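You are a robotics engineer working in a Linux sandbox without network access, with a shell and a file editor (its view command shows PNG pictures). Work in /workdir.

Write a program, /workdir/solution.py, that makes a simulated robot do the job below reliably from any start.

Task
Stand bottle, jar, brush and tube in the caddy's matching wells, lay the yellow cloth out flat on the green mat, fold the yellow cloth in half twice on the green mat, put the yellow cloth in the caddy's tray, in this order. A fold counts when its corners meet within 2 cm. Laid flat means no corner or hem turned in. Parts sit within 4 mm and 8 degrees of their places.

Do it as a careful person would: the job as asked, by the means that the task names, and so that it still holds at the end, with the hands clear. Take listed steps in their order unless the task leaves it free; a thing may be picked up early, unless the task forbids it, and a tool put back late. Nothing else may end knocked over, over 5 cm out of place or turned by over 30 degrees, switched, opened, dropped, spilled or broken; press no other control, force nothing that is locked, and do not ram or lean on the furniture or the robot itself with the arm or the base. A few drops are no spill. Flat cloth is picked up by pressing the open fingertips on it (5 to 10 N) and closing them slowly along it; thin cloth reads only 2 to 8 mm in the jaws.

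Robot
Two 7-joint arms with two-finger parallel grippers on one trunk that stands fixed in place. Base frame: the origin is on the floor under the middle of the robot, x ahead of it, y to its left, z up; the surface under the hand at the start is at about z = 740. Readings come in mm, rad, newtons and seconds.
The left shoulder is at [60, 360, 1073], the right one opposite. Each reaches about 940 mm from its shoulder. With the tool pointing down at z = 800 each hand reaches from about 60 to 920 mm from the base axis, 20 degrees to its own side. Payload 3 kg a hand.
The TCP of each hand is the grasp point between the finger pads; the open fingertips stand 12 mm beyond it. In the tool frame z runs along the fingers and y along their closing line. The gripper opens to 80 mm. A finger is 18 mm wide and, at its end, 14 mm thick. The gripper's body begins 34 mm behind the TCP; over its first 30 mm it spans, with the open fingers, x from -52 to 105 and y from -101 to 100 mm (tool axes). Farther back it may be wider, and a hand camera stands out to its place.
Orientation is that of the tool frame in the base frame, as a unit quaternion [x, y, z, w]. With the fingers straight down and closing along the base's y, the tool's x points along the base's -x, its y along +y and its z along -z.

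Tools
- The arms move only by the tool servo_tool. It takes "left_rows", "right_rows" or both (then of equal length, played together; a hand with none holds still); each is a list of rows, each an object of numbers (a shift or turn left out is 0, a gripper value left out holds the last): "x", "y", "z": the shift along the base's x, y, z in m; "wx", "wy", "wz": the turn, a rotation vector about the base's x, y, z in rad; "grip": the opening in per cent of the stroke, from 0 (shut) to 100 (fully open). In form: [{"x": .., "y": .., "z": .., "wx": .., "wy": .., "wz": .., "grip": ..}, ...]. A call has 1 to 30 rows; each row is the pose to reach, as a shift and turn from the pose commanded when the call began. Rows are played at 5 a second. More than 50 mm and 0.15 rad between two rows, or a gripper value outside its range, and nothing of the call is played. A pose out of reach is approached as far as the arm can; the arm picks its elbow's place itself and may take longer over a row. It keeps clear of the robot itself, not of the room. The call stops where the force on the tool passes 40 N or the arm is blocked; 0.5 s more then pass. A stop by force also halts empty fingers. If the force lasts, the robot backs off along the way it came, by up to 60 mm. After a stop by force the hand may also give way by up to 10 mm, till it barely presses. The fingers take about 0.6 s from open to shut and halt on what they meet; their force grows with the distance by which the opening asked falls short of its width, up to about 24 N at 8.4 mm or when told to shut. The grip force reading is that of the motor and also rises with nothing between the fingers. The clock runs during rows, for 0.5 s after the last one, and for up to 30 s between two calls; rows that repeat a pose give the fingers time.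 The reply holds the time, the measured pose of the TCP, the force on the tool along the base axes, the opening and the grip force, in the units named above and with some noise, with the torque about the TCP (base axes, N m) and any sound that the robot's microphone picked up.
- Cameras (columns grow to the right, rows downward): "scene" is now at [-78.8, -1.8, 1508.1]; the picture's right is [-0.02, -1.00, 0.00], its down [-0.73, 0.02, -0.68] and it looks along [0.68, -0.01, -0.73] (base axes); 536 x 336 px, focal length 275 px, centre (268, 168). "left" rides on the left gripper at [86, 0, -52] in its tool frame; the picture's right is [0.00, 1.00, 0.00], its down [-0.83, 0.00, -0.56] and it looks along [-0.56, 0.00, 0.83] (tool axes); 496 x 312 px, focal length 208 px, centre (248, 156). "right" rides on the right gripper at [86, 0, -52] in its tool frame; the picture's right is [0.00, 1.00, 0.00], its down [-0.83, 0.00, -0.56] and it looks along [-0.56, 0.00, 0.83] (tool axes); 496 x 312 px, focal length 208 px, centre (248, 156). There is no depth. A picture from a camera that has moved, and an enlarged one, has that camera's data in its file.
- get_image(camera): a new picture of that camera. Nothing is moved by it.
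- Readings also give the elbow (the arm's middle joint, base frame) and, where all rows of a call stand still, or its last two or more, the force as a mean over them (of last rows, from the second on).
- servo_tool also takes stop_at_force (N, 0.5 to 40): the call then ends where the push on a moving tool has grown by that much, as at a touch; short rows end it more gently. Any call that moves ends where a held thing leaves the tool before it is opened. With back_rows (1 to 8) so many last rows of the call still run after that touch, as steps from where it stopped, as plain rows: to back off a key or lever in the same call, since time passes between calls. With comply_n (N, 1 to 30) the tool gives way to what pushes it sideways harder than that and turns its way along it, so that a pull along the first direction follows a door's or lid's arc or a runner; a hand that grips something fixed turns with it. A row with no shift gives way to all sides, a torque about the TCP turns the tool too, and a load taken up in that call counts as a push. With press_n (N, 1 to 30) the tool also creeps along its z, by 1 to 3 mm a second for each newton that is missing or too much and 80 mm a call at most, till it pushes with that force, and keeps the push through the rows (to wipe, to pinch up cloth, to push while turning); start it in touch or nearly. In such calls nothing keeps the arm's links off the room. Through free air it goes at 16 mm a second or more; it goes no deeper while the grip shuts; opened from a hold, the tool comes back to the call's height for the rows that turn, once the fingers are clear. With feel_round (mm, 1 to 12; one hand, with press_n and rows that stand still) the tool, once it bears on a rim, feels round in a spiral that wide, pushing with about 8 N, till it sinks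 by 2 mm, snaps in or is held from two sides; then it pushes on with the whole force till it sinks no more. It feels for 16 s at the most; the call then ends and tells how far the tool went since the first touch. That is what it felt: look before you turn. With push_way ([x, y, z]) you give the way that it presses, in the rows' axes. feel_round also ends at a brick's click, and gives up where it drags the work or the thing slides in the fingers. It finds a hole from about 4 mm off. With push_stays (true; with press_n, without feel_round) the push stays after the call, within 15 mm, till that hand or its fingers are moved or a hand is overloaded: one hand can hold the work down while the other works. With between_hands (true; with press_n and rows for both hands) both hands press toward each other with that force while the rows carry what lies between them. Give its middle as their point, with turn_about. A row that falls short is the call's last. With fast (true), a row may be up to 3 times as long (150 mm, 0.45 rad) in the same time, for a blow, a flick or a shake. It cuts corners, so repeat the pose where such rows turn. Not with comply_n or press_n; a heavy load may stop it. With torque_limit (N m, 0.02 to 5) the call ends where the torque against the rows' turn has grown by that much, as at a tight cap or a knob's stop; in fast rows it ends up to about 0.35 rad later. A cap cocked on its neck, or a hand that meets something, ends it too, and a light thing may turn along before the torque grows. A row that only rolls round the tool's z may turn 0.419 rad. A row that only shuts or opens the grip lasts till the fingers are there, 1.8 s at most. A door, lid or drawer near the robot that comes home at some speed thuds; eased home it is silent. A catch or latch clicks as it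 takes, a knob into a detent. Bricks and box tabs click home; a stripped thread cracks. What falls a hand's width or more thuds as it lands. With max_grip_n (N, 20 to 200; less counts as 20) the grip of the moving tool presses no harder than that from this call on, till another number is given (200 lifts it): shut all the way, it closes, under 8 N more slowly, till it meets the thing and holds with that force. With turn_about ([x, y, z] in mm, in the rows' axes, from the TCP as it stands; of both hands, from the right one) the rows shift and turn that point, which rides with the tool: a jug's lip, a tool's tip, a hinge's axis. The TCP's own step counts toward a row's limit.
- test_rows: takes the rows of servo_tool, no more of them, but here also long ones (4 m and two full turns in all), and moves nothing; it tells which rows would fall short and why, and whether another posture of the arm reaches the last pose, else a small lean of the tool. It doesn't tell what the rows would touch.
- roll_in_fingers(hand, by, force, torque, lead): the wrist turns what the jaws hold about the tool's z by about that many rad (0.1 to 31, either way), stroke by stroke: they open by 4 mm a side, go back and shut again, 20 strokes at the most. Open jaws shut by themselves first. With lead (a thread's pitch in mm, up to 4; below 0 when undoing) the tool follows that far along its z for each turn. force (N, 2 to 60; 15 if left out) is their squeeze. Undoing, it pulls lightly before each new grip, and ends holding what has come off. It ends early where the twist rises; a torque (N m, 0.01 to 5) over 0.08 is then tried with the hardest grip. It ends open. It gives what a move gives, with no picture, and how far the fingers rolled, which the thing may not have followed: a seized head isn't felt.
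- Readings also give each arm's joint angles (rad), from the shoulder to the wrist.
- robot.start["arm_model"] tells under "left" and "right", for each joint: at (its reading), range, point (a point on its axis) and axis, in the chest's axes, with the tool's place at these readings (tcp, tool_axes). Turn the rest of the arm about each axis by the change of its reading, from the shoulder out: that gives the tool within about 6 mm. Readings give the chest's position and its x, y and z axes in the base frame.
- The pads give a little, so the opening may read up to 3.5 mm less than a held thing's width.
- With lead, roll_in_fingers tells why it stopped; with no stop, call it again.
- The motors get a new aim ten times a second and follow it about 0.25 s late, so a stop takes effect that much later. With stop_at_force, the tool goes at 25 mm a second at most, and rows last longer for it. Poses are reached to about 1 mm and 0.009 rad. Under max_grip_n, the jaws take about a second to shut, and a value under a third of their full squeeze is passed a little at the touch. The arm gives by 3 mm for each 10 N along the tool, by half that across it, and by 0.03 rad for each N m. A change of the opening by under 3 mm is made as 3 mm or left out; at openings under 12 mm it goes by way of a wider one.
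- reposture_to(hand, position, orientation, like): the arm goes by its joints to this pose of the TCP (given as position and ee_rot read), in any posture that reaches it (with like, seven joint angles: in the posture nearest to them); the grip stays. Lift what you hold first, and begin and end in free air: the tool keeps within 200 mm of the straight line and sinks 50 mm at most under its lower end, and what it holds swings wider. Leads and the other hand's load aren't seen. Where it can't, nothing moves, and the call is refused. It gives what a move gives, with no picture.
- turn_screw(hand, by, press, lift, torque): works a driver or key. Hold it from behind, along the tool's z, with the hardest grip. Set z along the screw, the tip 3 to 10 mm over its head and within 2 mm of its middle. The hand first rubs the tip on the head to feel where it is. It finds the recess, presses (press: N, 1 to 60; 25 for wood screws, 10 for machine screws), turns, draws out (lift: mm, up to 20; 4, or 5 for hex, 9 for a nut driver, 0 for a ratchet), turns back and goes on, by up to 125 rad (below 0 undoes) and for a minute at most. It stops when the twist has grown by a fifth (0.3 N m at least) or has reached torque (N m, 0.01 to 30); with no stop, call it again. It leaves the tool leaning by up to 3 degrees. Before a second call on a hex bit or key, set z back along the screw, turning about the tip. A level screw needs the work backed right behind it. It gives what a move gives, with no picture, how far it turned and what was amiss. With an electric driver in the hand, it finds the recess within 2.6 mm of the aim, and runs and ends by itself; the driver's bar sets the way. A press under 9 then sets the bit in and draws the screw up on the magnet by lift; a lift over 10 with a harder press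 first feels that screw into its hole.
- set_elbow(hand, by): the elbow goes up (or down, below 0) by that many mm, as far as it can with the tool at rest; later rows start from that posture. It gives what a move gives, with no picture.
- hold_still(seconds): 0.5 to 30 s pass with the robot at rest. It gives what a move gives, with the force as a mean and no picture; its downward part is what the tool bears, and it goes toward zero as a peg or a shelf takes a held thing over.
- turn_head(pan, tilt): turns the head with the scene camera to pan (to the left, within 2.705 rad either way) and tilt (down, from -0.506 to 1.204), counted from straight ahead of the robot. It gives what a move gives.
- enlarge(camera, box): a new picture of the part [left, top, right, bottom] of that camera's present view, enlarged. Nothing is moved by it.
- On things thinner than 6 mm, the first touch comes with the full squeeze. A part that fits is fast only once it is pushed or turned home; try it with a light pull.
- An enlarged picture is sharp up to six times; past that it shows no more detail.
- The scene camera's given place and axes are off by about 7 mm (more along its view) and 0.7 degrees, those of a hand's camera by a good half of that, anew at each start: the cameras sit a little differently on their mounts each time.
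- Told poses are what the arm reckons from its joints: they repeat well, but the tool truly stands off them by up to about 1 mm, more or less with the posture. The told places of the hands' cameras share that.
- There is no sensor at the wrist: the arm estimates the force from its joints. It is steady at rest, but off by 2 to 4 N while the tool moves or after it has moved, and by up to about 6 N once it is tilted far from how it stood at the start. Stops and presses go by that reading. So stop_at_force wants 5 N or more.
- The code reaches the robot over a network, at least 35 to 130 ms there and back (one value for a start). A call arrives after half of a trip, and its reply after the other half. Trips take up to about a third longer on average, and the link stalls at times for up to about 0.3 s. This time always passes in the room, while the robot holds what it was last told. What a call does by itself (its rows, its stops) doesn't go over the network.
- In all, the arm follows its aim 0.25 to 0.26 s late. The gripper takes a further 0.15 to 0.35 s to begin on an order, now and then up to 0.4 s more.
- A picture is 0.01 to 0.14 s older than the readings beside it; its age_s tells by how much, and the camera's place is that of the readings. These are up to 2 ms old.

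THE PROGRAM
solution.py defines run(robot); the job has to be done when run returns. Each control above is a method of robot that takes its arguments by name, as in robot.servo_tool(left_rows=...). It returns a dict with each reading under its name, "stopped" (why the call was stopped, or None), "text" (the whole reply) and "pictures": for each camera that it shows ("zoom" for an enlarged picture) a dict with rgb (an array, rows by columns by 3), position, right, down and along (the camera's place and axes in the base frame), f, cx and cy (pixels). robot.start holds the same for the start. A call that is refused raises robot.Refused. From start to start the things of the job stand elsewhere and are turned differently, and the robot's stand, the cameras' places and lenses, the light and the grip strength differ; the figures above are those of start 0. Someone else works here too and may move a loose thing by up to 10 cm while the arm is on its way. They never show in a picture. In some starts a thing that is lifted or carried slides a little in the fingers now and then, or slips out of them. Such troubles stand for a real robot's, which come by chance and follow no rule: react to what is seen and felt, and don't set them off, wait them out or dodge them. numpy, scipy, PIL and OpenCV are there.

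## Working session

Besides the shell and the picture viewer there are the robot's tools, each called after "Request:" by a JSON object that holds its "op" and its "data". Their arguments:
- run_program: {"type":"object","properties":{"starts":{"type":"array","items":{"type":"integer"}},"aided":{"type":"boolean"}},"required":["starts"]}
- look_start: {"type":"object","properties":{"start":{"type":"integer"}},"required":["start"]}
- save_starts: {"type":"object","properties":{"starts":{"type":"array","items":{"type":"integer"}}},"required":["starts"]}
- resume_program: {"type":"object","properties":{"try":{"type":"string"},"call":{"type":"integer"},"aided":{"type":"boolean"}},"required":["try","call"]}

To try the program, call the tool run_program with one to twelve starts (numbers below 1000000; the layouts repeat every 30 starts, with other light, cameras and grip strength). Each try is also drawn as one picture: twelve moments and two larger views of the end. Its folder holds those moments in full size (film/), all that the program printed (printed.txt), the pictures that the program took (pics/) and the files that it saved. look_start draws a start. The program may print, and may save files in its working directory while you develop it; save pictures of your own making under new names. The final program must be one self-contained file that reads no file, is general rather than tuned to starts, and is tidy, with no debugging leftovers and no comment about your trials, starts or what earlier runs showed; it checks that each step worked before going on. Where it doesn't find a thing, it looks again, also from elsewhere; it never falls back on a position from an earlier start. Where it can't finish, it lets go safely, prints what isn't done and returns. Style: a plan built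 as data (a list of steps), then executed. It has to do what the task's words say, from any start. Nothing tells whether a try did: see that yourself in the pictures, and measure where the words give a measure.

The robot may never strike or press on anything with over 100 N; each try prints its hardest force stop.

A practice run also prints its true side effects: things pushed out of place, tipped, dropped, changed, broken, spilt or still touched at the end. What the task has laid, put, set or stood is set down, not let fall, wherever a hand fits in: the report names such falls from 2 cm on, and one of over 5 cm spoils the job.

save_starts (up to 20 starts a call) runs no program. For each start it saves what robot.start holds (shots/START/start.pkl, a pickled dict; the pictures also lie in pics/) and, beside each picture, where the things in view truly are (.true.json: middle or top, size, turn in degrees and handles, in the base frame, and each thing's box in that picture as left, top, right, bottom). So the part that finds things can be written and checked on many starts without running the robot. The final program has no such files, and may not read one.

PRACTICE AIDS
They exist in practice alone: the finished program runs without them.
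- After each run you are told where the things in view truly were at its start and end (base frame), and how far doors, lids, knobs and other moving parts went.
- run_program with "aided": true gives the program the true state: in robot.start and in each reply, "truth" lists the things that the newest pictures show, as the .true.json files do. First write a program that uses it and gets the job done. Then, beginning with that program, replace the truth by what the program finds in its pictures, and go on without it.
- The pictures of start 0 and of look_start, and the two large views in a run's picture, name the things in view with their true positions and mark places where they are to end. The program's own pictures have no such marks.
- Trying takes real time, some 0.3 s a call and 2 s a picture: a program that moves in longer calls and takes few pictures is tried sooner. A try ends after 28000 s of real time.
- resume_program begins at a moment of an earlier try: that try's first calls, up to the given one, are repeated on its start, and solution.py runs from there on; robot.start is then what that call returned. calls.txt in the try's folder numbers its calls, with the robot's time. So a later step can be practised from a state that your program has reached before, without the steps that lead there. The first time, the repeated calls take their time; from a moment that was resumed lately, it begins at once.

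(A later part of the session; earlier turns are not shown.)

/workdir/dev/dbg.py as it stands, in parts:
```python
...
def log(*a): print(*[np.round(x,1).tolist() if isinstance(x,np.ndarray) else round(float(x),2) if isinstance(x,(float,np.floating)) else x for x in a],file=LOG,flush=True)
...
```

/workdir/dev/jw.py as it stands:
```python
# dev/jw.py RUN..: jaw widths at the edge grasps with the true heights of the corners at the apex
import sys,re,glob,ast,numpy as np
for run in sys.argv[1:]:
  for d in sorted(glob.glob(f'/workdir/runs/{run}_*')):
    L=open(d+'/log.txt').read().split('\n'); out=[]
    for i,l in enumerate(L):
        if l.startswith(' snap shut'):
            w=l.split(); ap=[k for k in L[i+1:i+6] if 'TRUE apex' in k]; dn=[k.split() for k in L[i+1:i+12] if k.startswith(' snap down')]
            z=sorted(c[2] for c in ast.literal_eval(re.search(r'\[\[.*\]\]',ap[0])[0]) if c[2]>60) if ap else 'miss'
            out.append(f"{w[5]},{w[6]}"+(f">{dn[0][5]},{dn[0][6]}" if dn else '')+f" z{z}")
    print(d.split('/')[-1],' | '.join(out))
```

```bash
cd /workdir; python dev/jw.py 054 055 057 058 063 | tr '|' '\n' | grep -E "^0|[3-9]\.[0-9],|miss" | cut -c1-150; python dev/pa.py 057 058 063
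```

```text
054_start0 10.8,2.4>9.6,2.2 z[140, 161] 
 3.2,2.8>2.8,2.8 z[152, 161]
054_start1 2.0,2.2>2.0,2.0 z[156, 160] 
 3.2,3.6>2.6,3.2 z[160, 163] 
054_start11 
054_start14 2.1,1.9>1.9,1.9 z[152, 159] 
054_start17 2.1,2.1>1.8,2.1 z[154, 160] 
054_start2 2.3,2.3>2.0,2.0 z[156, 159] 
054_start20 2.0,2.3>2.0,2.0 z[161, 162] 
 3.1,3.1>2.7,2.7 z[158, 159]
054_start24 
054_start3 2.2,2.6>2.2,2.6 z[155, 156] 
 3.0,3.2>2.7,2.9 z[157, 165]
054_start6 2.0,2.4>2.0,2.4 z[160, 161] 
054_start7 2.5,2.2>2.5,2.1 z[158, 160] 
054_start8 2.0,2.0>2.0,2.0 z[156, 160] 
055_start2 4.9,4.1>4.9,4.1 z[202, 204, 206, 208]
057_start34 2.1,1.8>1.8,1.8 z[160, 166] 
 4.9,4.5>4.2,4.5 z[209, 210, 210, 215]
057_start35 1.9,1.9>1.9,1.9 z[160, 165] 
 5.4,4.0>5.1,3.9 z[199, 200, 207, 209]
057_start38 2.2,1.9>1.9,1.9 z[155, 159] 
 5.8,4.5>4.8,4.2 z[199, 205, 205, 207]
057_start39 1.8,1.8>1.8,1.8 z[161, 167] 
 5.4,4.5>4.5,4.5 z[204, 208, 209, 211] 
 5.1,4.5>4.2,3.9 z[207, 210, 211, 212]
057_start40 2.0,2.0>2.0,2.0 z[161, 161] 
 2.8,0.0 zmiss 
 0.0,0.0 zmiss 
 0.0,0.0 zmiss 
 5.9,5.0>5.3,3.9 z[192, 200, 206, 209]
057_start42 1.8,1.8>1.8,1.8 z[164, 164] 
 6.2,4.4>5.2,4.0 z[209, 210, 211, 213]
057_start43 
057_start45 2.1,2.3>2.1,2.1 z[167, 167] 
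 9.9,2.7>2.9,2.7 z[166, 166] 
 6.8,4.0>6.1,4.0 z[205, 206, 207, 210]
057_start46 1.9,1.9>1.9,1.9 z[158, 160] 
057_start48 2.0,2.0>2.0,2.0 z[153, 160] 
 4.7,0.0 zmiss 
 4.3,2.0>3.5,2.0 z[113, 118, 154, 203] 
057_start54 2.2,2.0>2.2,2.0 z[157, 164] 
 5.4,4.3>4.9,4.0 z[206, 208, 209, 211] 
 4.9,4.0>4.9,3.6 z[198, 208, 209, 209]
057_start57 2.0,2.0>2.0,2.0 z[159, 161] 
 5.3,4.0>3.7,4.0 z[188, 201, 202, 203]
058_start60 1.8,1.8>1.8,1.8 z[155, 169]
058_start61 1.9,1.9>1.9,1.9 z[157, 161] 
 6.2,4.6>4.9,4.6 z[200, 201, 203, 207] 
058_start63 2.1,1.8>2.1,1.8 z[157, 161]
058_start64 2.0,2.8>2.0,2.8 z[148, 158] 
 6.0,3.7>5.9,3.7 z[69, 204, 206, 208]
058_start66 2.2,2.2>2.2,1.8 z[149, 158] 
 6.8,4.3>6.1,4.3 z[200, 203, 210, 210] 
 5.0,4.3>4.7,4.3 z[204, 204, 206, 210]
058_start68 1.9,1.9>1.9,1.9 z[158, 162] 
 5.8,4.5>5.4,4.8 z[185, 204, 206, 210] 
 4.5,4.2>4.2,4.2 z[198, 205, 206, 209]
058_start73 
058_start77 1.9,1.9>1.9,1.9 z[160, 167] 
 5.3,4.2>4.6,3.8 z[190, 203, 207, 209]
058_start78 1.9,1.9>1.9,1.9 z[162, 163] 
 5.1,4.2>4.5,4.2 z[208, 209, 212, 213]
058_start80 1.8,1.8>1.8,1.8 z[161, 165] 
 4.9,3.9>4.7,3.9 z[205, 205, 210, 213]
058_start84 1.9,1.9>1.9,1.9 z[154, 162] 
 3.8,3.8>3.8,3.8 z[203, 206, 207, 208] 
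 3.8,4.2>3.4,3.8 z[206, 207, 209, 211]
058_start87 2.1,1.8>2.1,1.8 z[158, 163] 
 6.0,3.9>5.1,3.9 z[207, 208, 210, 214]
063_start112 1.8,2.1>1.8,1.8 z[163, 165] 
 6.0,4.2>5.7,4.2 z[201, 206, 208, 211]
063_start113 1.9,2.0>1.9,2.0 z[157, 162] 
 6.0,4.7>5.5,4.1 z[192, 207, 212, 213]
063_start114 
063_start115 
063_start116 1.9,1.9>1.9,1.9 z[163, 166] 
 4.6,3.1 zmiss
063_start117 
063_start118 2.1,1.8>1.8,1.8 z[159, 163] 
 5.5,4.4>5.3,4.4 z[205, 207, 209, 212]
063_start119 1.9,1.6>1.9,1.6 z[155, 160] 
 3.8,3.2 zmiss
063_start120 1.8,1.8>1.8,1.8 z[157, 165] 
 4.4,4.2>4.2,4.2 z[199, 200, 208, 209]
063_start121 1.9,2.2>1.9,1.9 z[143, 160] 
 5.0,3.8>4.8,3.8 z[204, 204, 208, 209]
063_start122 
063_start123 
057_34  v:   0   2   1 | shut  -2  -2  -6 | down z   1   1   7 | end   2   5   1   u:   1   0  -2 |   0  -1  -5   z:   1   6   7 |   2   9  10
057_35  v:   6   9   5 | shut   4   6  -2 | down z  -6  -6   3 | end   7   9   4   u:   2  -2   1 |   2  -2  -5   z:  -2   0   3 |  -2   0   3
057_38  v:   1  10   5 | shut   0   7   1 | down z  -1  -8  -1 | end  13  26  19   u:  -4   3  -5 |   5  13   5   z:   2   9   8 |   5  10  13
057_39  v:   0   4   3 | shut  -2   1  -3 | down z   2  -2   4 | end   1   7   5   u:   1   4   3 |   3   6   1   z:   1   7  12 |   1   9  14
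057_39  v:   6   1   4 | shut   3  -2   0 | down z  -4   1   0 | end   6   5   9   u:   0   0  -3 |   2   3  -4   z:   2   5   6 |  -1   3   8
057_40  v:  -2   1   1 | shut  -7 -14 -14 | down z   9  14  18 | end   2   3   1   u:   0   7   1 |   3   6  -1   z:   5   4   8 |   0   1   7
057_42  v:   3   7   6 | shut   2   4   6 | down z  -3  -5   1 | end   4  12  10   u:  -2  -2  -1 |  -2   0  -3   z:   3   8  11 |   4   7  14
057_45  v:   0   1  -1 | shut  -2  -2  -5 | down z   1   2   5 | end  -2   0  -1   u:   1  -1  -4 |   2   0  -5   z:   2   4   7 |   2   4   8
057_48  v:   4  14   5 | shut   1   6  -6 | down z   2  31  25 | end   0  -5  75   u: -12  -2 -12 |  24 105  72   z:   2   7   9 |   2   1  27
057_48  v:  -7  -6 -17 | shut -25 -16 -28 | down z   2  31  25 | end   0  -5  75   u: -10  -1 -14 |  24 105  72   z:   8  25  20 |   2   1  27
057_54  v:   1   6   5 | shut  -2   1  -2 | down z   1  -2   3 | end   2  12   9   u:   0   2   4 |   2   2  -1   z:   1   7  13 |   4   8  11
057_54  v:  13   4   5 | shut   9   0   0 | down z -11   0   1 | end  10   6   4   u:  -2  -6  -6 |   2   6   1   z:   0   5   9 |  -7  -2   2
057_57  v:   3   3  19 | shut   0   0  13 | down z  -1  -1 -13 | end   7   8  14   u:   0  -4 -22 |  -1  -3 -16   z:   2   4  17 |   2   6  23
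058_61  v:  -3   1  -2 | shut  -4  -1  -7 | down z   2   0   7 | end  -2   4   1   u:   0   2   3 |   2   3   2   z:   3   6  11 |   2   5  10
058_66  v:  12   2   4 | shut   8  -1   5 | down z  -9   1   1 | end  11   4   8   u:   0  -6  -8 |   0  -4  -9   z:   1   6  15 |  -2   3  12
058_66  v:   1   8   1 | shut  -2   0  -1 | down z   1   0   8 | end   2   5   3   u:   0  -3  -9 |   1  -2  -9   z:   2   6  14 |   4   5  15
058_68  v: -16 -17 -17 | shut -17 -19 -22 | down z  19  22  25 | end -16 -15 -15   u:  14  14  14 |  16  15  11   z:   0   3  12 |   0   5  14
058_68  v:  -5  -1  -5 | shut  -6  -4  -9 | down z   8   8  12 | end  -4  -1  -2   u:  -4   3   0 |  -1  10   4   z:   0  15  17 |   1  11  13
058_77  v:   2   5   2 | shut -14 -12 -17 | down z  17  13  20 | end   7  14  13   u:  -2  -6  -6 |   6   3   1   z:   2   5  12 |   5   7  13
058_78  v:   4   4   2 | shut   2   1  -2 | down z  -3  -1   3 | end   4   6   6   u:  -3   1  -2 |   3   9   3   z:   2   6   6 |   1   4   6
058_80  v:  -1  -3  -3 | shut  -1  -6  -7 | down z   0   5   8 | end   0   0  -1   u:  -7   1  -1 |  -6   0  -5   z:   2   7  10 |   2   6  10
058_84  v:  -3   3   0 | shut  -1   1  -2 | down z   1  -3   3 | end  11  18  17   u:  -6   7  -3 |  -2   9   0   z:   0  -1   7 |   1   0   8
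058_84  v:   1   5   0 | shut   1   2  -2 | down z  -2  -3   2 | end   4  12  11   u:   0   5   1 |   3   9   4   z:   1   3   5 |  -2  -2   2
058_87  v:   3   0  -3 | shut   1  -3  -1 | down z  -1   2   7 | end   4   7   4   u:   0   0  -1 |   1   0  -3   z:   2   3   9 |   0   1   8
063_112 v:  -2  -1  -3 | shut  -5  -7 -10 | down z   5   7  11 | end  -1  -2  -3   u:  -1   4  -5 |  -2   0  -9   z:   1   3  11 |   1   3  12
063_113 v:   0   3   3 | shut -16 -13 -18 | down z  20  16  23 | end -10  -1  -7   u:   0  -1  -1 |  16  14  10   z:   5   8  10 |   7   8  10
063_118 v:  -4  -1  -4 | shut  -4  -2  -6 | down z   4   2   8 | end   3   5   4   u:  -1   4  -1 |  -1   2  -3   z:   1   6   9 |   2   7  10
063_120 v:   2  -5  -3 | shut  -1  -8  -8 | down z  -1   8   9 | end   6   2   1   u:   2  -1  -5 |   3   0  -5   z:   4   6  10 |   6   8  10
063_121 v:   2  -3   0 | shut   1  -4  -3 | down z   0   5   6 | end   4   5   6   u:  -4  -4  -4 |  -1  -2  -4   z:   2   4   6 |   4   6   7
before
[[ 0.  0. -2.]
 [ 1.  2.  1.]
 [ 2.  6. 10.]]
after
[[ 2.  3. -1.]
 [ 3.  5.  4.]
 [ 2.  5. 10.]]
sd
[[ 7.1 26.2 19.5]
 [ 5.9  7.6 19.2]
 [ 2.8  3.5  6. ]]
```

```bash
cd /workdir; ls runs/059_start101 | head -20; head -c 1500 runs/059_start101/calls.txt; echo; cat dev/ends.py; cat dev/tl.py
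```

```text
calls.txt
film
film.png
pics
printed.txt
solution.py
1 2.1 s servo_tool
2 2.2 s get_image
3 4.6 s servo_tool
4 4.6 s get_image
5 5.6 s servo_tool
6 5.7 s get_image
7 7.7 s servo_tool
8 10.2 s servo_tool
9 10.3 s get_image
10 10.4 s get_image
11 14.2 s servo_tool
12 14.3 s get_image
13 17.3 s servo_tool
14 17.3 s get_image
15 20.1 s servo_tool
16 20.1 s get_image
17 29.4 s servo_tool
18 29.4 s get_image
19 30.8 s servo_tool
20 30.9 s get_image
21 32.1 s servo_tool
22 34.6 s servo_tool
23 36.0 s servo_tool
24 37.5 s servo_tool
25 38.7 s servo_tool
26 40.9 s servo_tool
27 41.9 s servo_tool
28 43.8 s servo_tool
29 46.3 s servo_tool
30 46.4 s get_image
31 49.3 s servo_tool
32 49.4 s get_image
33 52.1 s servo_tool
34 52.2 s get_image
35 61.8 s servo_tool
36 61.8 s get_image
37 63.0 s servo_tool
38 63.1 s get_image
39 64.3 s servo_tool
40 66.9 s servo_tool
41 68.8 s servo_tool
42 70.5 s servo_tool
43 72.3 s servo_tool
44 74.2 s servo_tool
45 76.9 s servo_tool
46 79.0 s servo_tool
47 80.2 s servo_tool
48 82.9 s servo_tool
49 83.0 s get_image
50 86.0 s servo_tool
51 86.0 s get_image
52 88.8 s servo_tool
53 88.8 s get_image
54 98.1 s servo_tool
55 98.2 s get_image
56 100.1 s servo_tool
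57 100.2 s get_image
58 101.8 s servo_tool
59 105.4 s servo_tool
60 107.2 s servo_tool
61 109.7 s servo_tool
62 110.9 s servo_tool
63 113.4 s servo_tool
64 115.9 s servo_tool
65 115.9 s get_image
66 118.9 s servo_tool
67 119.0 s get_image
68 121.9 s servo_tool
69 122.0 s get_image
70 129.7 s servo_tool
71 130.9 s servo_tool
72 134.5 s servo_tool
73 136.5 s
# dev/ends.py: pairwise corner distances from the replies (pasted)
import numpy as np,sys
E={100:[[471,-19,749],[484,-13,751],[481,-10,762],[463,-19,745]],101:[[472,-18,757],[477,-20,747],[474,-21,748],[481,-18,749]],102:[[483,-17,755],[482,-21,746],[484,-21,747],[484,-20,751]],103:[[445,14,746],[449,20,748],[447,20,751],[441,11,746]],104:[[468,-21,746],[472,-24,747],[470,-22,750],[466,-18,745]],105:[[442,15,754],[442,14,745],[440,13,746],[444,15,752]],107:[[405,52,753],[404,43,745],[405,46,749],[411,51,752]],108:[[401,50,748],[413,51,751],[408,56,757],[404,46,745]],109:[[433,23,745],[431,19,745],[442,16,749],[434,19,755]],110:[[465,-26,752],[474,-21,747],[477,-21,754],[473,-19,755]],111:[[480,-23,745],[475,-21,745],[470,-24,758],[475,-24,749]]}
for s,c in E.items():
    c=np.array(c,float); d=np.linalg.norm(c[:,None]-c,axis=2); print(s,d.max().round(1),np.linalg.norm(c[:,None,:2]-c[:,:2],axis=2).max().round(1))
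# dev/tl.py RUN: timeline of each try from the first fold on
import sys,re,glob,ast,numpy as np
for d in sorted(glob.glob(f'/workdir/runs/{sys.argv[1]}_*'),key=lambda d:int(re.findall(r'start(\d+)',d)[0])):
    out=[]; meet=''; rag=''; n=0
    for l in open(d+'/log.txt'):
        if l.startswith(' shape') and 'meet' in l:
            m=ast.literal_eval(re.search(r'meet (\[.*?\])',l)[1]); meet='%d'%(m[1] if m[-1]>200 else m[-1]) if m else '?'; rag=''
        if l.startswith(' ragged'): rag=' r'+l[8:].strip().replace(' ','')
        if l.startswith('ACT'): n+=l.split()[1]=='spread'
        if l.startswith('DONE'):
            w=l.split(); name=' '.join(w[2:])
            if 'tube' in name: out.append('items %.0f'%float(w[1]))
            elif name.startswith('lay'): out.append('\n    FLAT %.0f (%d spreads)'%(float(w[1]),n)); n=0
            elif name.startswith('fold'): out.append('F%d e%s'%(1+('again' in name),meet))
            elif name.startswith('put'): out.append('TRAY %.0f e%s%s'%(float(w[1]),meet,rag))
        if l.startswith('SETBACK') and not re.search(r'lay the cloth|find the cloth',l):
            if not (out and out[-1].startswith('X') and 'check' in l): out.append('X['+l[8:].strip().replace('the cloth','c')[:125]+f' e{meet}{rag}]')
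    print(d.split('start')[-1],' '.join(out))
```

```bash
cd /workdir; cat > dev/pg.py <<'E'
# dev/pg.py RUN..: the put-away grips
import sys,re,glob,ast,numpy as np
for run in sys.argv[1:]:
 for d in sorted(glob.glob(f'/workdir/runs/{run}_*')):
    L=open(d+'/log.txt').read().split('\n')
    for i,l in enumerate(L):
        if l.startswith(' hem'):
            T={}; w=''; br=''
            for k in L[i+1:i+9]:
                if k.startswith(' hem'): break
                if 'TRUE' in k and k.split()[1] not in T: T[k.split()[1]]=np.array(ast.literal_eval(re.search(r'\[\[.*\]\]',k)[0]))
                if k.startswith(' snap shut'): w=' '.join(k.split()[5:7]+k.split()[8:10])
                if k.startswith(' brink'): br=k.split()[1]
            if 'shut' not in T or np.ptp(T['hem'][:,:2],axis=0).max()>40: continue
            o=np.argsort(T['hem'][:,2]); e=np.array(ast.literal_eval(l[5:]))
            f=lambda a:' '.join('%4d'%x for x in np.ravel(a))
            print(f"{run}_{d.split('start')[-1]:3} {w:20} br {br:8} end {f(e[1])} hem u{f(T['hem'][o,0])} v{f(T['hem'][o,1])}| slid u{f(T['slid'][o,0])} v{f(T['slid'][o,1])} z{f(T['slid'][o,2])}| shut u{f(T['shut'][o,0])} v{f(T['shut'][o,1])} z{f(T['shut'][o,2])}")
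E
python dev/pg.py 057 058 063; diff builds/src059/70_fold.py src/70_fold.py
```

```text
057_34  4.9 4.5 23.1 22.9    br -205.35  end  -82 -171 hem u -91  -90  -91  -93 v-173 -173 -171 -172| slid u -90  -89  -90  -92 v-223 -228 -231 -233 z -20  -13   -2   -2| shut u -95  -93  -94  -98 v-231 -233 -233 -237 z  16   18   19   23
057_35  5.4 4.0 32.8 33.0    br -204.75  end  -80 -180 hem u -89  -91  -93  -90 v-172 -178 -169 -173| slid u -91  -93  -96  -93 v-223 -228 -221 -227 z  -1   -5    1    4| shut u -95  -96  -99 -101 v-224 -228 -222 -230 z  15   17   15   21
057_38  5.8 4.5 17.8 23.6    br -202.64  end  -80 -178 hem u -89  -93  -94  -86 v-177 -176 -172 -167| slid u -88  -91  -93  -85 v-226 -226 -222 -219 z  -6   -3    4    6| shut u -92  -94  -98  -88 v-227 -227 -226 -220 z  17   17   19   14
057_39  5.4 4.5 22.2 36.4    br -206.55  end  -88 -177 hem u -96  -95  -92  -93 v-178 -178 -174 -175| slid u -94  -92  -89  -92 v-228 -229 -229 -232 z -15  -13   -4    2| shut u -95  -94  -91  -97 v-231 -233 -230 -234 z  17   18   18   21
057_39  5.1 4.5 35.2 22.4    br -207.76  end  -80 -174 hem u -88  -88  -88  -91 v-176 -170 -175 -172| slid u -89  -89  -89  -92 v-235 -231 -235 -232 z  -7   -4   -2    1| shut u -94  -93  -95  -98 v-235 -232 -237 -235 z  18   17   21   21
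057_40  5.9 5.0 22.8 15.5    br -208.64  end  -87 -186 hem u -99  -92  -99  -98 v-186 -185 -188 -185| slid u -95  -88  -96  -95 v-219 -231 -229 -232 z -26  -15  -18  -13| shut u -97  -94  -96 -102 v-220 -234 -227 -234 z   7   16   12   19
057_42  6.2 4.4 21.7 17.7    br -203.21  end  -76 -176 hem u -88  -90  -90  -89 v-179 -176 -172 -173| slid u -93  -93  -93  -93 v-226 -227 -224 -227 z -17  -10   -3    1| shut u-100 -102 -101  -99 v-233 -231 -229 -227 z  18   18   18   26
057_45  6.8 4.0 16.0 20.1    br -203.25  end  -81 -176 hem u -90  -89  -91  -94 v-174 -174 -173 -175| slid u -92  -90  -92  -94 v-225 -224 -224 -228 z -12  -10   -7   -3| shut u -94  -92  -95  -99 v-227 -229 -229 -232 z  16   17   19   22
057_48  4.7 0.0 29.2 22.8    br -206.35  end  -84 -182 hem u -91 -103  -93 -103 v-182 -178 -168 -177| slid u-105 -117 -108 -120 v-227 -225 -222 -232 z -16  -14    2   -1| shut u-110 -120 -112 -123 v-231 -230 -225 -237 z -16  -12   -5    4
057_48  4.3 2.0 28.3 29.4    br -207.35  end  -99 -230 hem u-110 -120 -124 -111 v-217 -224 -234 -223| slid u -92 -102 -105  -92 v-218 -227 -238 -228 z -27  -20   -8   -3| shut u-101 -105 -111  -98 v-215 -240 -243 -231 z   2   -1   11   17
057_54  5.4 4.3 36.7 37.1    br -203.28  end  -84 -176 hem u -95  -95  -93  -91 v-178 -177 -172 -173| slid u -95  -93  -93  -92 v-224 -227 -228 -231 z -19  -14    3    7| shut u -96  -95  -95  -95 v-228 -230 -227 -230 z  17   19   18   22
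057_54  4.9 4.0 36.8 36.6    br -202.75  end  -86 -177 hem u -94  -96 -100 -100 v-178 -165 -174 -173| slid u -93  -96  -99  -98 v-229 -218 -228 -227 z  -7   -1    0    5| shut u-101 -102 -104 -106 v-230 -221 -230 -230 z  18   12   19   21
057_57  5.3 4.0 16.2 27.3    br -207.73  end  -79 -177 hem u -87  -87  -91 -109 v-175 -172 -172 -156| slid u -88  -87  -92 -108 v-226 -225 -228 -216 z -16  -11   -5   13| shut u -90  -90  -92 -109 v-229 -229 -229 -216 z  15   17   17   11
058_61  6.2 4.6 20.8 22.3    br -208.04  end  -86 -178 hem u -95  -95  -93  -92 v-174 -177 -173 -176| slid u -93  -93  -91  -91 v-228 -232 -229 -234 z  -9   -6    0    6| shut u -95  -94  -93  -96 v-228 -232 -229 -235 z  15   18   17   22
058_66  6.8 4.3 18.7 24.7    br -202.93  end  -77 -175 hem u -85  -85  -91  -93 v-177 -165 -175 -173| slid u -88  -88  -95  -98 v-228 -219 -229 -229 z  -9   -2   -1   10| shut u -93  -91  -98 -102 v-230 -222 -231 -225 z  17   13   20   27
058_66  5.0 4.3 18.3 22.3    br -202.93  end  -80 -175 hem u -88  -88  -91  -97 v-175 -174 -167 -174| slid u -88  -88  -90  -96 v-226 -226 -223 -231 z -12  -10   -2    3| shut u -88  -90  -93  -99 v-226 -228 -226 -227 z  15   18   18   27
058_68  5.8 4.5 32.3 31.9    br -208.55  end  -84 -176 hem u -91 -105  -91  -91 v-173 -157 -174 -174| slid u -89 -100  -91  -91 v-228 -215 -231 -235 z -11  -11   -8    0| shut u -93 -105  -95  -98 v-233 -216 -235 -238 z  17    7   20   23
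058_68  4.5 4.2 32.3 31.9    br -208.55  end  -93 -179 hem u-104 -100  -97 -100 v-177 -172 -173 -177| slid u -98  -93  -88  -93 v-231 -225 -231 -235 z  -8  -10   10   13| shut u -99  -95  -88  -94 v-233 -227 -231 -236 z  18   14   18   22
058_77  5.3 4.2 34.1 34.1    br -209.04  end  -81 -176 hem u -88  -90  -94  -94 v-176 -174 -171 -174| slid u -92  -89  -93  -93 v-223 -232 -230 -234 z -22   -9   -5    3| shut u-105  -94  -98 -100 v-220 -234 -232 -237 z   7   17   17   21
058_78  5.1 4.2 28.3 27.8    br -211.18  end  -84 -177 hem u -91  -94  -93  -90 v-179 -175 -177 -175| slid u -88  -91  -90  -86 v-231 -233 -238 -236 z -19   -7   -1   -1| shut u -94  -96  -98  -91 v-238 -236 -240 -237 z  18   17   22   19
058_80  4.9 3.9 35.5 34.5    br -205.88  end  -81 -172 hem u -92  -99  -91  -93 v-169 -170 -172 -172| slid u -94 -102  -93  -95 v-223 -226 -232 -233 z -14   -8    1    4| shut u -98 -103  -97 -100 v-228 -229 -234 -235 z  16   17   20   23
058_84  3.8 3.8 45.1 44.6    br -202.85  end  -80 -176 hem u -87  -94 -100  -97 v-171 -174 -177 -174| slid u -87  -93 -100  -98 v-223 -226 -228 -228 z  -3   -6   -8    4| shut u -89  -98 -103 -101 v-226 -227 -228 -229 z  17   17   19   21
058_84  3.8 4.2 45.3 44.7    br -202.85  end  -81 -175 hem u -91  -91  -86  -90 v-175 -174 -170 -175| slid u -93  -93  -88  -93 v-228 -226 -226 -231 z -10   -8    0    0| shut u -96  -95  -89  -95 v-228 -227 -226 -230 z  17   17   17   21
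058_87  6.0 3.9 21.5 30.6    br -202.35  end  -77 -174 hem u -88  -88  -88  -89 v-173 -170 -173 -176| slid u -93  -93  -93  -94 v-226 -225 -228 -231 z  -7   -4   -3    1| shut u -98  -98  -98 -101 v-228 -227 -231 -229 z  17   17   20   26
063_112 6.0 4.2 21.1 24.0    br -202.46  end  -82 -171 hem u -90  -91  -86  -95 v-169 -171 -170 -172| slid u -92  -93  -88  -98 v-218 -222 -225 -229 z -19  -17  -12   -7| shut u -95  -98  -93 -104 v-223 -228 -230 -233 z  14   18   21   23
063_113 6.0 4.7 21.7 18.2    br -207.55  end  -80 -179 hem u -89  -89  -90  -90 v-177 -177 -174 -174| slid u -92  -91  -91  -93 v-221 -231 -229 -231 z -20  -12   -6   -5| shut u-109  -98 -100 -104 v-220 -236 -233 -238 z   7   18   18   22
063_116 4.6 3.1 41.2 41.0    br -204.05  end  -78 -178 hem u -88  -93  -86  -93 v-177 -173 -165 -174| slid u -93  -96  -91  -95 v-229 -227 -220 -229 z  -8   -5   -3    3| shut u -96 -100  -93 -100 v-233 -228 -221 -228 z  22   17   13   25
063_118 5.5 4.4 22.6 24.6    br -199.98  end  -78 -175 hem u -88  -89  -84  -89 v-171 -175 -172 -175| slid u -91  -92  -88  -91 v-222 -226 -225 -228 z  -5   -6    3    6| shut u -95  -97  -92  -98 v-223 -227 -225 -229 z  16   20   19   23
063_119 3.8 3.2 40.0 40.1    br -203.35  end  -77 -177 hem u -86  -86  -87  -95 v-174 -175 -173 -177| slid u -89  -89  -89  -98 v-222 -226 -226 -231 z -15   -9   -3   -2| shut u -93  -92  -94 -100 v-226 -229 -228 -229 z  16   18   19   26
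063_120 4.4 4.2 30.6 31.2    br -204.85  end  -81 -176 hem u -88  -86  -89  -93 v-170 -168 -175 -173| slid u -90  -84  -88  -92 v-220 -224 -231 -229 z -14   -3   -4   -1| shut u -89  -88  -91  -98 v-225 -226 -233 -233 z  15   16   21   22
063_121 5.0 3.8 20.5 21.9    br -206.4   end  -86 -182 hem u -94  -98  -98  -98 v-178 -176 -181 -178| slid u -94  -97  -99  -97 v-225 -227 -231 -230 z -12   -3   -3   -1| shut u-100 -102 -105 -105 v-230 -229 -234 -233 z  16   16   21   22
16c16
< BACKWARDS = [(100, 175, 0.0, 0), (100, 130, 0.0, 0), (50, 60, 0.15, 0), (0, 6, 0.25, 0)]
---
> BACKWARDS = [(120, 175, 0.0, 0), (120, 130, 0.0, 0), (62, 64, 0.15, 0), (0, 6, 0.25, 0)]
34a35
>     aside: float        # how far to the right it is laid, to allow for the shift of its layers in later handling
38,40c39,43
< SINGLE_HEM = Hem(-147.0, 24.0, {LEFT: 14.0, RIGHT: 14.0}, {LEFT: 0.0, RIGHT: 0.0}, 3.0, 12.0, 0.7)
< DOUBLE_HEM = Hem(-160.0, 26.0, {LEFT: 10.0, RIGHT: 14.0}, {LEFT: 0.21, RIGHT: 0.33}, 8.0, 19.0, 2.15)
< FOURFOLD_HEM = replace(DOUBLE_HEM, overhang=27.0, bed=10.0, thickness=3.3)
---
> SINGLE_HEM = Hem(lane=-147.0, overhang=24.0, insets={LEFT: 14.0, RIGHT: 14.0}, leans={LEFT: 0.0, RIGHT: 0.0},
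>                  bed=3.0, short=12.0, aside=0.0, thickness=0.7)
> DOUBLE_HEM = Hem(lane=-160.0, overhang=26.0, insets={LEFT: 10.0, RIGHT: 14.0}, leans={LEFT: 0.21, RIGHT: 0.33},
>                  bed=8.0, short=19.0, aside=3.5, thickness=2.15)
> FOURFOLD_HEM = replace(DOUBLE_HEM, overhang=28.0, bed=10.0, thickness=3.3)
171c174
<         aside = np.mean([far[hand][0] - SIDEWAYS[hand] * hem.insets[hand] for hand in HANDS])
---
>         aside = hem.aside + np.mean([far[hand][0] - SIDEWAYS[hand] * hem.insets[hand] for hand in HANDS])
176c179
<         """Carries the packet by its open side, so that its layers stay together, and lays it in the tray."""
---
>         """Carries the packet by its open side, so that its layers stay together, and draws it taut into the tray."""
185c188,190
<         self.lay_down(FOURFOLD_HEM, aims, BACKWARDS, STROKING_BACKWARDS)
---
>         self.arms.move(fingertip_way(aims, FOURFOLD_HEM, BACKWARDS[:1], FOURFOLD_HEM.bed), step=12, gently=True)
>         self.arms.rest(1.5)
>         self.lay_down(FOURFOLD_HEM, aims, BACKWARDS[1:], STROKING_BACKWARDS)
215c220,223
<         self.check_meeting(self.rectangle(SIDE / 2, SIDE / 2, 30), [1], 12)
---
>         corners = self.rectangle(SIDE / 2, SIDE / 2, 26)
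>         self.check_meeting(corners, [1], 10.5)
>         if self.cloth.gaps(corners)[1] > 8.5:
>             raise Setback("the layers of the cloth have fanned out")
```

```bash
cd /workdir; for d in runs/059_start*; do echo -n "$d: "; tail -2 $d/printed.txt | tr '\n' ' ' | cut -c1-120; echo; done; grep -h "layer of the hem" runs/059_start*/printed.txt; for r in 057 058 063; do python dev/jw.py $r | tr '|' '\n' | grep -E "^ 2\.[0-9],|^ 3\.[0-4]," | cut -c1-60; done | sort -t, -k2 | head -30
```

```text
runs/059_start100:   712 s  leave all items in their wells: done All is done. 

runs/059_start101:  1893 s  leave all items in their wells: done All is done. 

runs/059_start102:   957 s  leave all items in their wells: done All is done. 

runs/059_start103:  1472 s  leave all items in their wells: done All is done. 

runs/059_start104:   643 s  leave all items in their wells: done All is done. 

runs/059_start105:  1527 s  leave all items in their wells: done All is done. 

runs/059_start106:  4037 s  lay the cloth out flat on the mat: the sides of the cloth measure 246, 261, 287, 291 mm Not done: lay the cloth

runs/059_start107:  2295 s  leave all items in their wells: done All is done. 

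runs/059_start108:   752 s  leave all items in their wells: done All is done. 

runs/059_start109:   575 s  leave all items in their wells: done All is done. 

runs/059_start110:   697 s  leave all items in their wells: done All is done. 

runs/059_start111:   753 s  leave all items in their wells: done All is done. 

 2577 s  fold the cloth in half again: a layer of the hem lies short of the others
  959 s  fold the cloth in half again: a layer of the hem lies short of the others
 1628 s  put the cloth in the tray: a layer of the hem slipped out of the fingers
 2.8,0.0 zmiss 
 2.7,1.7>2.7,0.9 z[161, 165]
 2.7,1.9>2.4,1.9 z[140, 157] 
 2.2,11.2>2.2,10.9 z[151, 164] 
 2.0,2.0>2.0,2.0 z[153, 161] 
 2.0,2.0>2.0,2.0 z[163, 164] 
 2.3,2.0>2.3,2.0 z[105, 162] 
 2.5,2.0>2.5,2.0 z[142, 161] 
 2.6,2.1>2.6,2.0 z[167] 
 2.1,2.3>2.1,2.3 z[166, 168] 
 2.3,2.3>2.3,2.3 z[157, 164] 
 2.3,2.3>2.3,2.3 z[189, 195, 211]
 2.3,2.3>2.3,2.7 z[166, 168] 
 2.6,2.3>2.6,2.2 z[160, 167] 
 2.1,2.4>2.1,2.4 z[163, 165] 
 2.4,2.4>2.4,2.4 z[158, 164]
 2.4,2.4>2.4,2.4 z[165, 166] 
 2.4,2.4>2.4,2.4 z[168, 169] 
 2.6,2.4>2.6,2.4 z[166, 166] 
 2.2,2.5>2.2,2.5 z[147, 156] 
 2.5,2.5>2.2,2.5 z[163, 165] 
 2.2,2.5>2.2,2.5 z[164, 165] 
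 2.3,2.5>2.3,2.5 z[160, 164] 
 2.3,2.5>2.3,2.5 z[167, 167] 
 2.5,2.5>2.5,2.3 z[164, 170] 
 2.9,2.5>2.5,2.5 z[166, 166] 
 2.1,2.6>2.1,2.3 z[167, 167] 
 2.2,2.6>2.2,2.6 z[158, 164] 
 2.4,2.6>2.4,2.6 z[167, 168] 
 2.6,2.6>2.6,2.6 z[167, 169] 
```

```bash
cd /workdir; cat src/60_flat.py
```

```text
# ---------------------------------------------------------------- laying the cloth out flat

# Ways of the hands across the mat, as (v, height).
FLICK = [(-70, 300), (5, 300), (80, 300), (60, 290), (20, 170), (-30, 125), (-70, 90), (-105, 55)]
OVER_THE_EDGE = [(-235, 290), (-235, 110)]
ACROSS_AND_BACK = [(-215, 75), (-150, 55), (0, 70), (70, 65), (45, 90), (-10, 65), (-40, 22)]
MOST_THROWS = 5
LEAST_LACK = 8.0
HEM_SLACK = 15.0
CORNER_GAPS = (12.0, 12.0, 7.5, 7.5)


class Spreading(Holding):
    """All edges are laid towards the mat's near side, with the left hand at the caddy's end."""

    def __init__(self, bench):
        super().__init__(bench)
        self.cloth = None
        self.throws, self.last, self.failed = 0, None, None

    def lane(self, u):
        return Frame(self.bench.mat.at(u, 0), self.bench.mat.angle)

    def survey(self):
        """Looks for the cloth from above the mat, and from further along it where it does not show whole."""
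        mat, sights, self.cloth = self.bench.mat, [], None
        self.bench.park(LEFT) if self.arms.span() > 320 else self.bench.park(*HANDS)
        for u, v in ((-130, -150), (-330, -150), (70, -120), (-130, -20), (-330, 0)):
            self.bench.travel({RIGHT: reaching(RIGHT, pose(mat.at(u, v, 330), mat.angle + np.pi / 2))})
            self.arms.unwind(RIGHT)
            with suppress(Setback):
                rough = Silhouette(self.cameras.look(RIGHT), mat.origin, 700)
                margins = rough.outline + 30 * unit(rough.outline - rough.middle)
                sights.append(Silhouette(self.cameras.look(RIGHT, margins), rough.middle, 300))
                if sights[-1].is_border.all():
                    break
        if not sights:
            raise Setback("the cloth is not in sight")
        self.cloth = max(sights, key=lambda cloth: (cloth.is_border.all(), cloth.area))
        true_cloth(mat, "survey"); shape(self)  #D
        return self.cloth

    def edge(self, outward):
        """The tips at both ends of the edge that faces that way, each for its hand."""
        outline = self.cloth.outline
        return {hand: outline[np.argmax(outline @ (outward + SIDEWAYS[hand] * across(outward)))] for hand in HANDS}

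    def is_whole(self, tips):
        """Whether the tips are the clean corners of a straight edge of full length."""
        edge = edge_between(tips)
        try:
            self.fitted_together({hand: astride(hand, edge, tip) for hand, tip in tips.items()})
            corners = np.array([self.cloth.corner(-edge.v, SIDEWAYS[hand] * edge.u) for hand in HANDS])
        except Setback:
            return False
        line = np.linspace(*corners, 15)[2:-2]
        is_straight = self.cloth.covers(line + 24 * edge.v).all() and not self.cloth.covers(line - 26 * edge.v).any()
        if self.cloth.area > 0.85 * SIDE ** 2:
            with suppress(Setback):
                square = self.cloth.quadrilateral()
                nearest = np.argmin(np.linalg.norm(square - corners[:, None], axis=2), axis=1)
                log(" square gaps", self.cloth.gaps(square[nearest]))  #D
                if self.cloth.gaps(square[nearest]).max() > 14:
                    return False
        log(" whole", apart(*corners), self.cloth.gaps(corners), is_straight)  #D
        return is_straight and -48 < apart(*corners) - SIDE < 25 and self.cloth.gaps(corners).max() < 11

    def take_hem(self):
        """Pinches up the hem at some way from a corner, if it can where the cloth lies single."""
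        choices = self.cloth.hem_pinches() + self.cloth.inner_pinches()
        pinches = list(islice(filter(None, (self.fitted(RIGHT, pinch) for pinch in choices)), 5))
        for number, pinch in enumerate(pinches):
            for deeper in (0, 18):
                pinch = replace(pinch, point=pinch.point - deeper * pinch.outward)
                self.bench.travel({RIGHT: reaching(RIGHT, pinch.pose(80))}, {RIGHT: pinch.opening})
                if not self.pinch({RIGHT: pinch}):
                    if self.arms.width(RIGHT) < SINGLE_PLEAT or number >= min(3, len(pinches) - 1):
                        return
                    self.release(RIGHT)
                    break
        raise Setback("the cloth could not be pinched up")

    def trail_lowest_corner(self):
        """Lets the cloth hang from the right hand and draws its lowest corner out on the mat."""
        start, top = self.arms.position(RIGHT), self.bench.mat.at(-242, 42, 420)
        self.held[RIGHT].lean = 0.0
        self.carry({RIGHT: [level(start, TABLE + 300), level(start, TABLE + 420)]})
        self.held[RIGHT].yaw = np.pi / 2
        self.carry({RIGHT: [top]})
        self.arms.rest(1.0)
        self.cameras.look("scene"); true_cloth(self.bench.mat, "hang")  #D
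        self.carry({RIGHT: [top - way * LEFTWARD - drop * UP
                            for way, drop in ((0, 60), (15, 105), (130, 205), (295, 290))]})
        return top - 60 * LEFTWARD

    def trail_next_corner(self):
        """Draws the cloth away from the robot between both hands, so that a corner next to the left one trails."""
        lane = Frame(self.bench.mat.at(-276, -136) + 170 * LEFTWARD, heading(-LEFTWARD))
        self.held[LEFT].yaw, self.held[LEFT].lean = -np.pi / 2, 0.0
        self.carry({hand: [self.arms.position(hand) + rise * UP, lane.at(u, 40, 300)]
                    for hand, rise, u in ((LEFT, 150, 0), (RIGHT, 60, 250))})
        span = self.stretch(420) - 10
        self.cameras.look("scene"); true_cloth(self.bench.mat, "curtain")  #D
        self.carry({hand: [lane.at(u, v, height) for v, height in ((0, 260), (30, 200), (160, 140))]
                    for hand, u in ((LEFT, 0), (RIGHT, span))})
        self.held[LEFT].lean = 0.45
        self.carry({LEFT: [lane.at(0, 262, 48)], RIGHT: [lane.at(span, 262, 25)]})
        self.release(RIGHT)
        return lane.at(170, 90)

    def find_an_edge(self):
        """Ends with two neighbouring corners of the crumpled cloth in the hands."""
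        self.take_hem()
        self.take_tip(LEFT, self.trail_lowest_corner(), LEFTWARD)
        self.take_tip(RIGHT, self.trail_next_corner(), -AHEAD)

    def hang(self, frame):
        """Lets the cloth hang taut between the hands, and gives their distance."""
        self.swing_round(frame)
        return self.stretch(280) - 6

    def trail_side(self):
        """Draws the held edge towards the caddy, so that the side at the right hand trails along the near side."""
        mat = self.bench.mat

        def station(u, turn, span):
            return Frame(mat.at(u, -138) - span / 2 * towards(mat.angle - turn), mat.angle - turn)

        span = self.hang(station(80, 0.7, 230))
        self.arms.rest(1.0)
        self.cameras.look("scene"); true_cloth(self.bench.mat, "preside")  #D
        way = ((55, 0.75, 240), (-60, 1.1, 130), (-165, 1.5, 45), (-208, 1.62, 20))
        self.lead([(station(u, turn, span), height) for u, turn, height in way], span, 25)
        self.unpinch()

    def throw_flat(self, tips):
        """Takes an edge, swings the opposite one out and lets the cloth settle."""
        lane = self.lane(-125)
        self.take_edge(tips)
        span = self.hang(Frame(lane.at(0, -50), lane.angle))
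        self.flick(abreast(lane, span, FLICK))
        self.carry(abreast(lane, span, [(-122, 20)]), step=20)
        self.unpinch()

    def turn_over(self, tips):
        """Draws the cloth up over the table's edge with its other face on top, and lays the held end back on it."""
        lane = self.lane(-130)
        self.take_edge(tips)
        span = self.hang(Frame(lane.at(0, -120), lane.angle))
        self.carry(abreast(lane, span, OVER_THE_EDGE))
        self.carry(abreast(lane, span, ACROSS_AND_BACK), step=25)
        self.unpinch()

    def smooth_across(self, outward, shares):
        """Strokes the cloth out along lines that run like the edge which faces that way, wherever it is too narrow."""
        edge, cloth = edge_between(self.edge(outward)), self.cloth
        extent, steps = edge.local(cloth.outline)[:, 1].max(), np.arange(-80.0, SIDE + 80)
        for share in shares:
            line = Frame(edge.at(0, 38 + share * (extent - 76)), edge.angle)
            tracks = [steps[cloth.covers(line.at(steps, v))] for v in (-26, 0, 26)]
            left, right = np.array([track[[0, -1]] for track in tracks if len(track) > 100]).T
            lack = SIDE - (right - left).min()
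            log(" line", share, left, right, lack)  #D
            if lack > LEAST_LACK:
                for hand, here, there in ((LEFT, left, right), (RIGHT, right, left)):
                    sign = SIDEWAYS[hand]
                    start = sign * ((sign * here).min() - 60)
                    end = sign * min((sign * here).max() + lack + 4, (sign * here).min() + 60)
                    anchors = [line.at(there[1] + sign * inset, v)
                               for v in (0, -40, -80) for inset in (35, 65, 95, 125)]
                    with suppress(Setback):
                        self.stroke(hand, line, start, end, [p for p in anchors if cloth.covers(circle(p, 15)).all()])

    def smooth(self):
        log("ACT iron")  #D
        self.bench.park(RIGHT)
        self.smooth_across(-self.bench.mat.v, (0, 0.5, 1))
        self.smooth_across(-self.bench.mat.u, (0,))

    def spread(self):
        log("ACT spread")  #D
        self.find_an_edge()
        self.trail_side()
        self.throws = 0

    def throw_near_edge(self):
        log("ACT near")  #D
        self.throw_flat(self.edge(-self.bench.mat.v))

    def throw_side(self):
        log("ACT side")  #D
        self.throw_flat(self.edge(-self.bench.mat.u))

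    def throw_turned_over(self):
        """Brings the far corners near with their other face on top, where they can be stroked out."""
        log("ACT flip")  #D
        self.turn_over(self.edge(-self.bench.mat.v))
        self.survey()
        self.bench.park(RIGHT)
        self.smooth_across(-self.bench.mat.v, (0,))
        self.survey()
        self.throw_near_edge()

    def has_far_corner_turned_in(self):
        with suppress(Setback):
            return self.cloth.gaps(self.corners(self.cloth)[2:]).max() > 13
        return True

    def next_move(self):
        """What brings the cloth nearer to lying flat, from how it lies and what was done last."""
        openness = self.cloth.area / SIDE ** 2
        if self.last in (self.throw_near_edge, self.throw_side, self.throw_turned_over) and openness > 0.7:
            return self.smooth
        if self.throws >= MOST_THROWS:
            return self.spread
        if self.last == self.smooth and openness > 0.8:
            is_stuck = self.has_far_corner_turned_in() and self.throws % 2
            return self.throw_turned_over if is_stuck else self.throw_side
        if openness > 0.4 and self.failed != self.throw_near_edge and self.is_whole(self.edge(-self.bench.mat.v)):
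            return self.throw_near_edge
        return self.spread

    def lay_out(self):
        if self.cloth is None:
            self.survey()
        move = self.next_move()
        self.throws += 1 if move != self.smooth else 0
        self.last, self.failed = None, move
        move()
        self.last, self.failed = move, None

    def corners(self, cloth):
        """The corners, from the near one at the caddy's end on, counterclockwise."""
        corners = cloth.quadrilateral()
        return np.roll(corners, -np.argmin(corners @ (self.bench.mat.u + self.bench.mat.v)), 0)

    def rectangle(self, length, width, slack):
        """The corners of the cloth as last seen, where that was a rectangle of this size."""
        corners = self.corners(self.cloth)
        sides = np.sort(np.linalg.norm(corners - np.roll(corners, 1, 0), axis=1))
        if np.abs(sides - [width, width, length, length]).max() > slack:
            raise Setback(f"the sides of the cloth measure {', '.join(f'{side:.0f}' for side in sides)} mm")
        if np.abs(self.cloth.offsets(corners)).max() > HEM_SLACK:
            raise Setback("a hem of the cloth is out of line")
        return corners

    def expect(self, length, width, slack):
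        """Looks whether the cloth lies on the mat as a rectangle of that size, and gives its corners."""
        self.survey()
        corners = self.rectangle(length, width, slack)
        if not self.bench.is_over_mat(corners, 12):
            raise Setback("the cloth does not lie wholly on the mat")
        return corners

    def check_flat(self):
        corners = self.expect(SIDE, SIDE, 16)
        tips = np.array([self.cloth.tip(corner - self.cloth.middle) for corner in corners])
        gaps, sharpness = self.cloth.gaps(corners), self.cloth.sharpness(tips)
        log(" sharp", sharpness * 100)  #D
        if ((gaps > CORNER_GAPS) | (sharpness < np.where(gaps > 9, 0.66, 0.645))).any():
            raise Setback("a corner of the cloth is turned in")
        if self.cloth.area < 0.97 * SIDE ** 2:
            raise Setback("the cloth lies in pleats")
```

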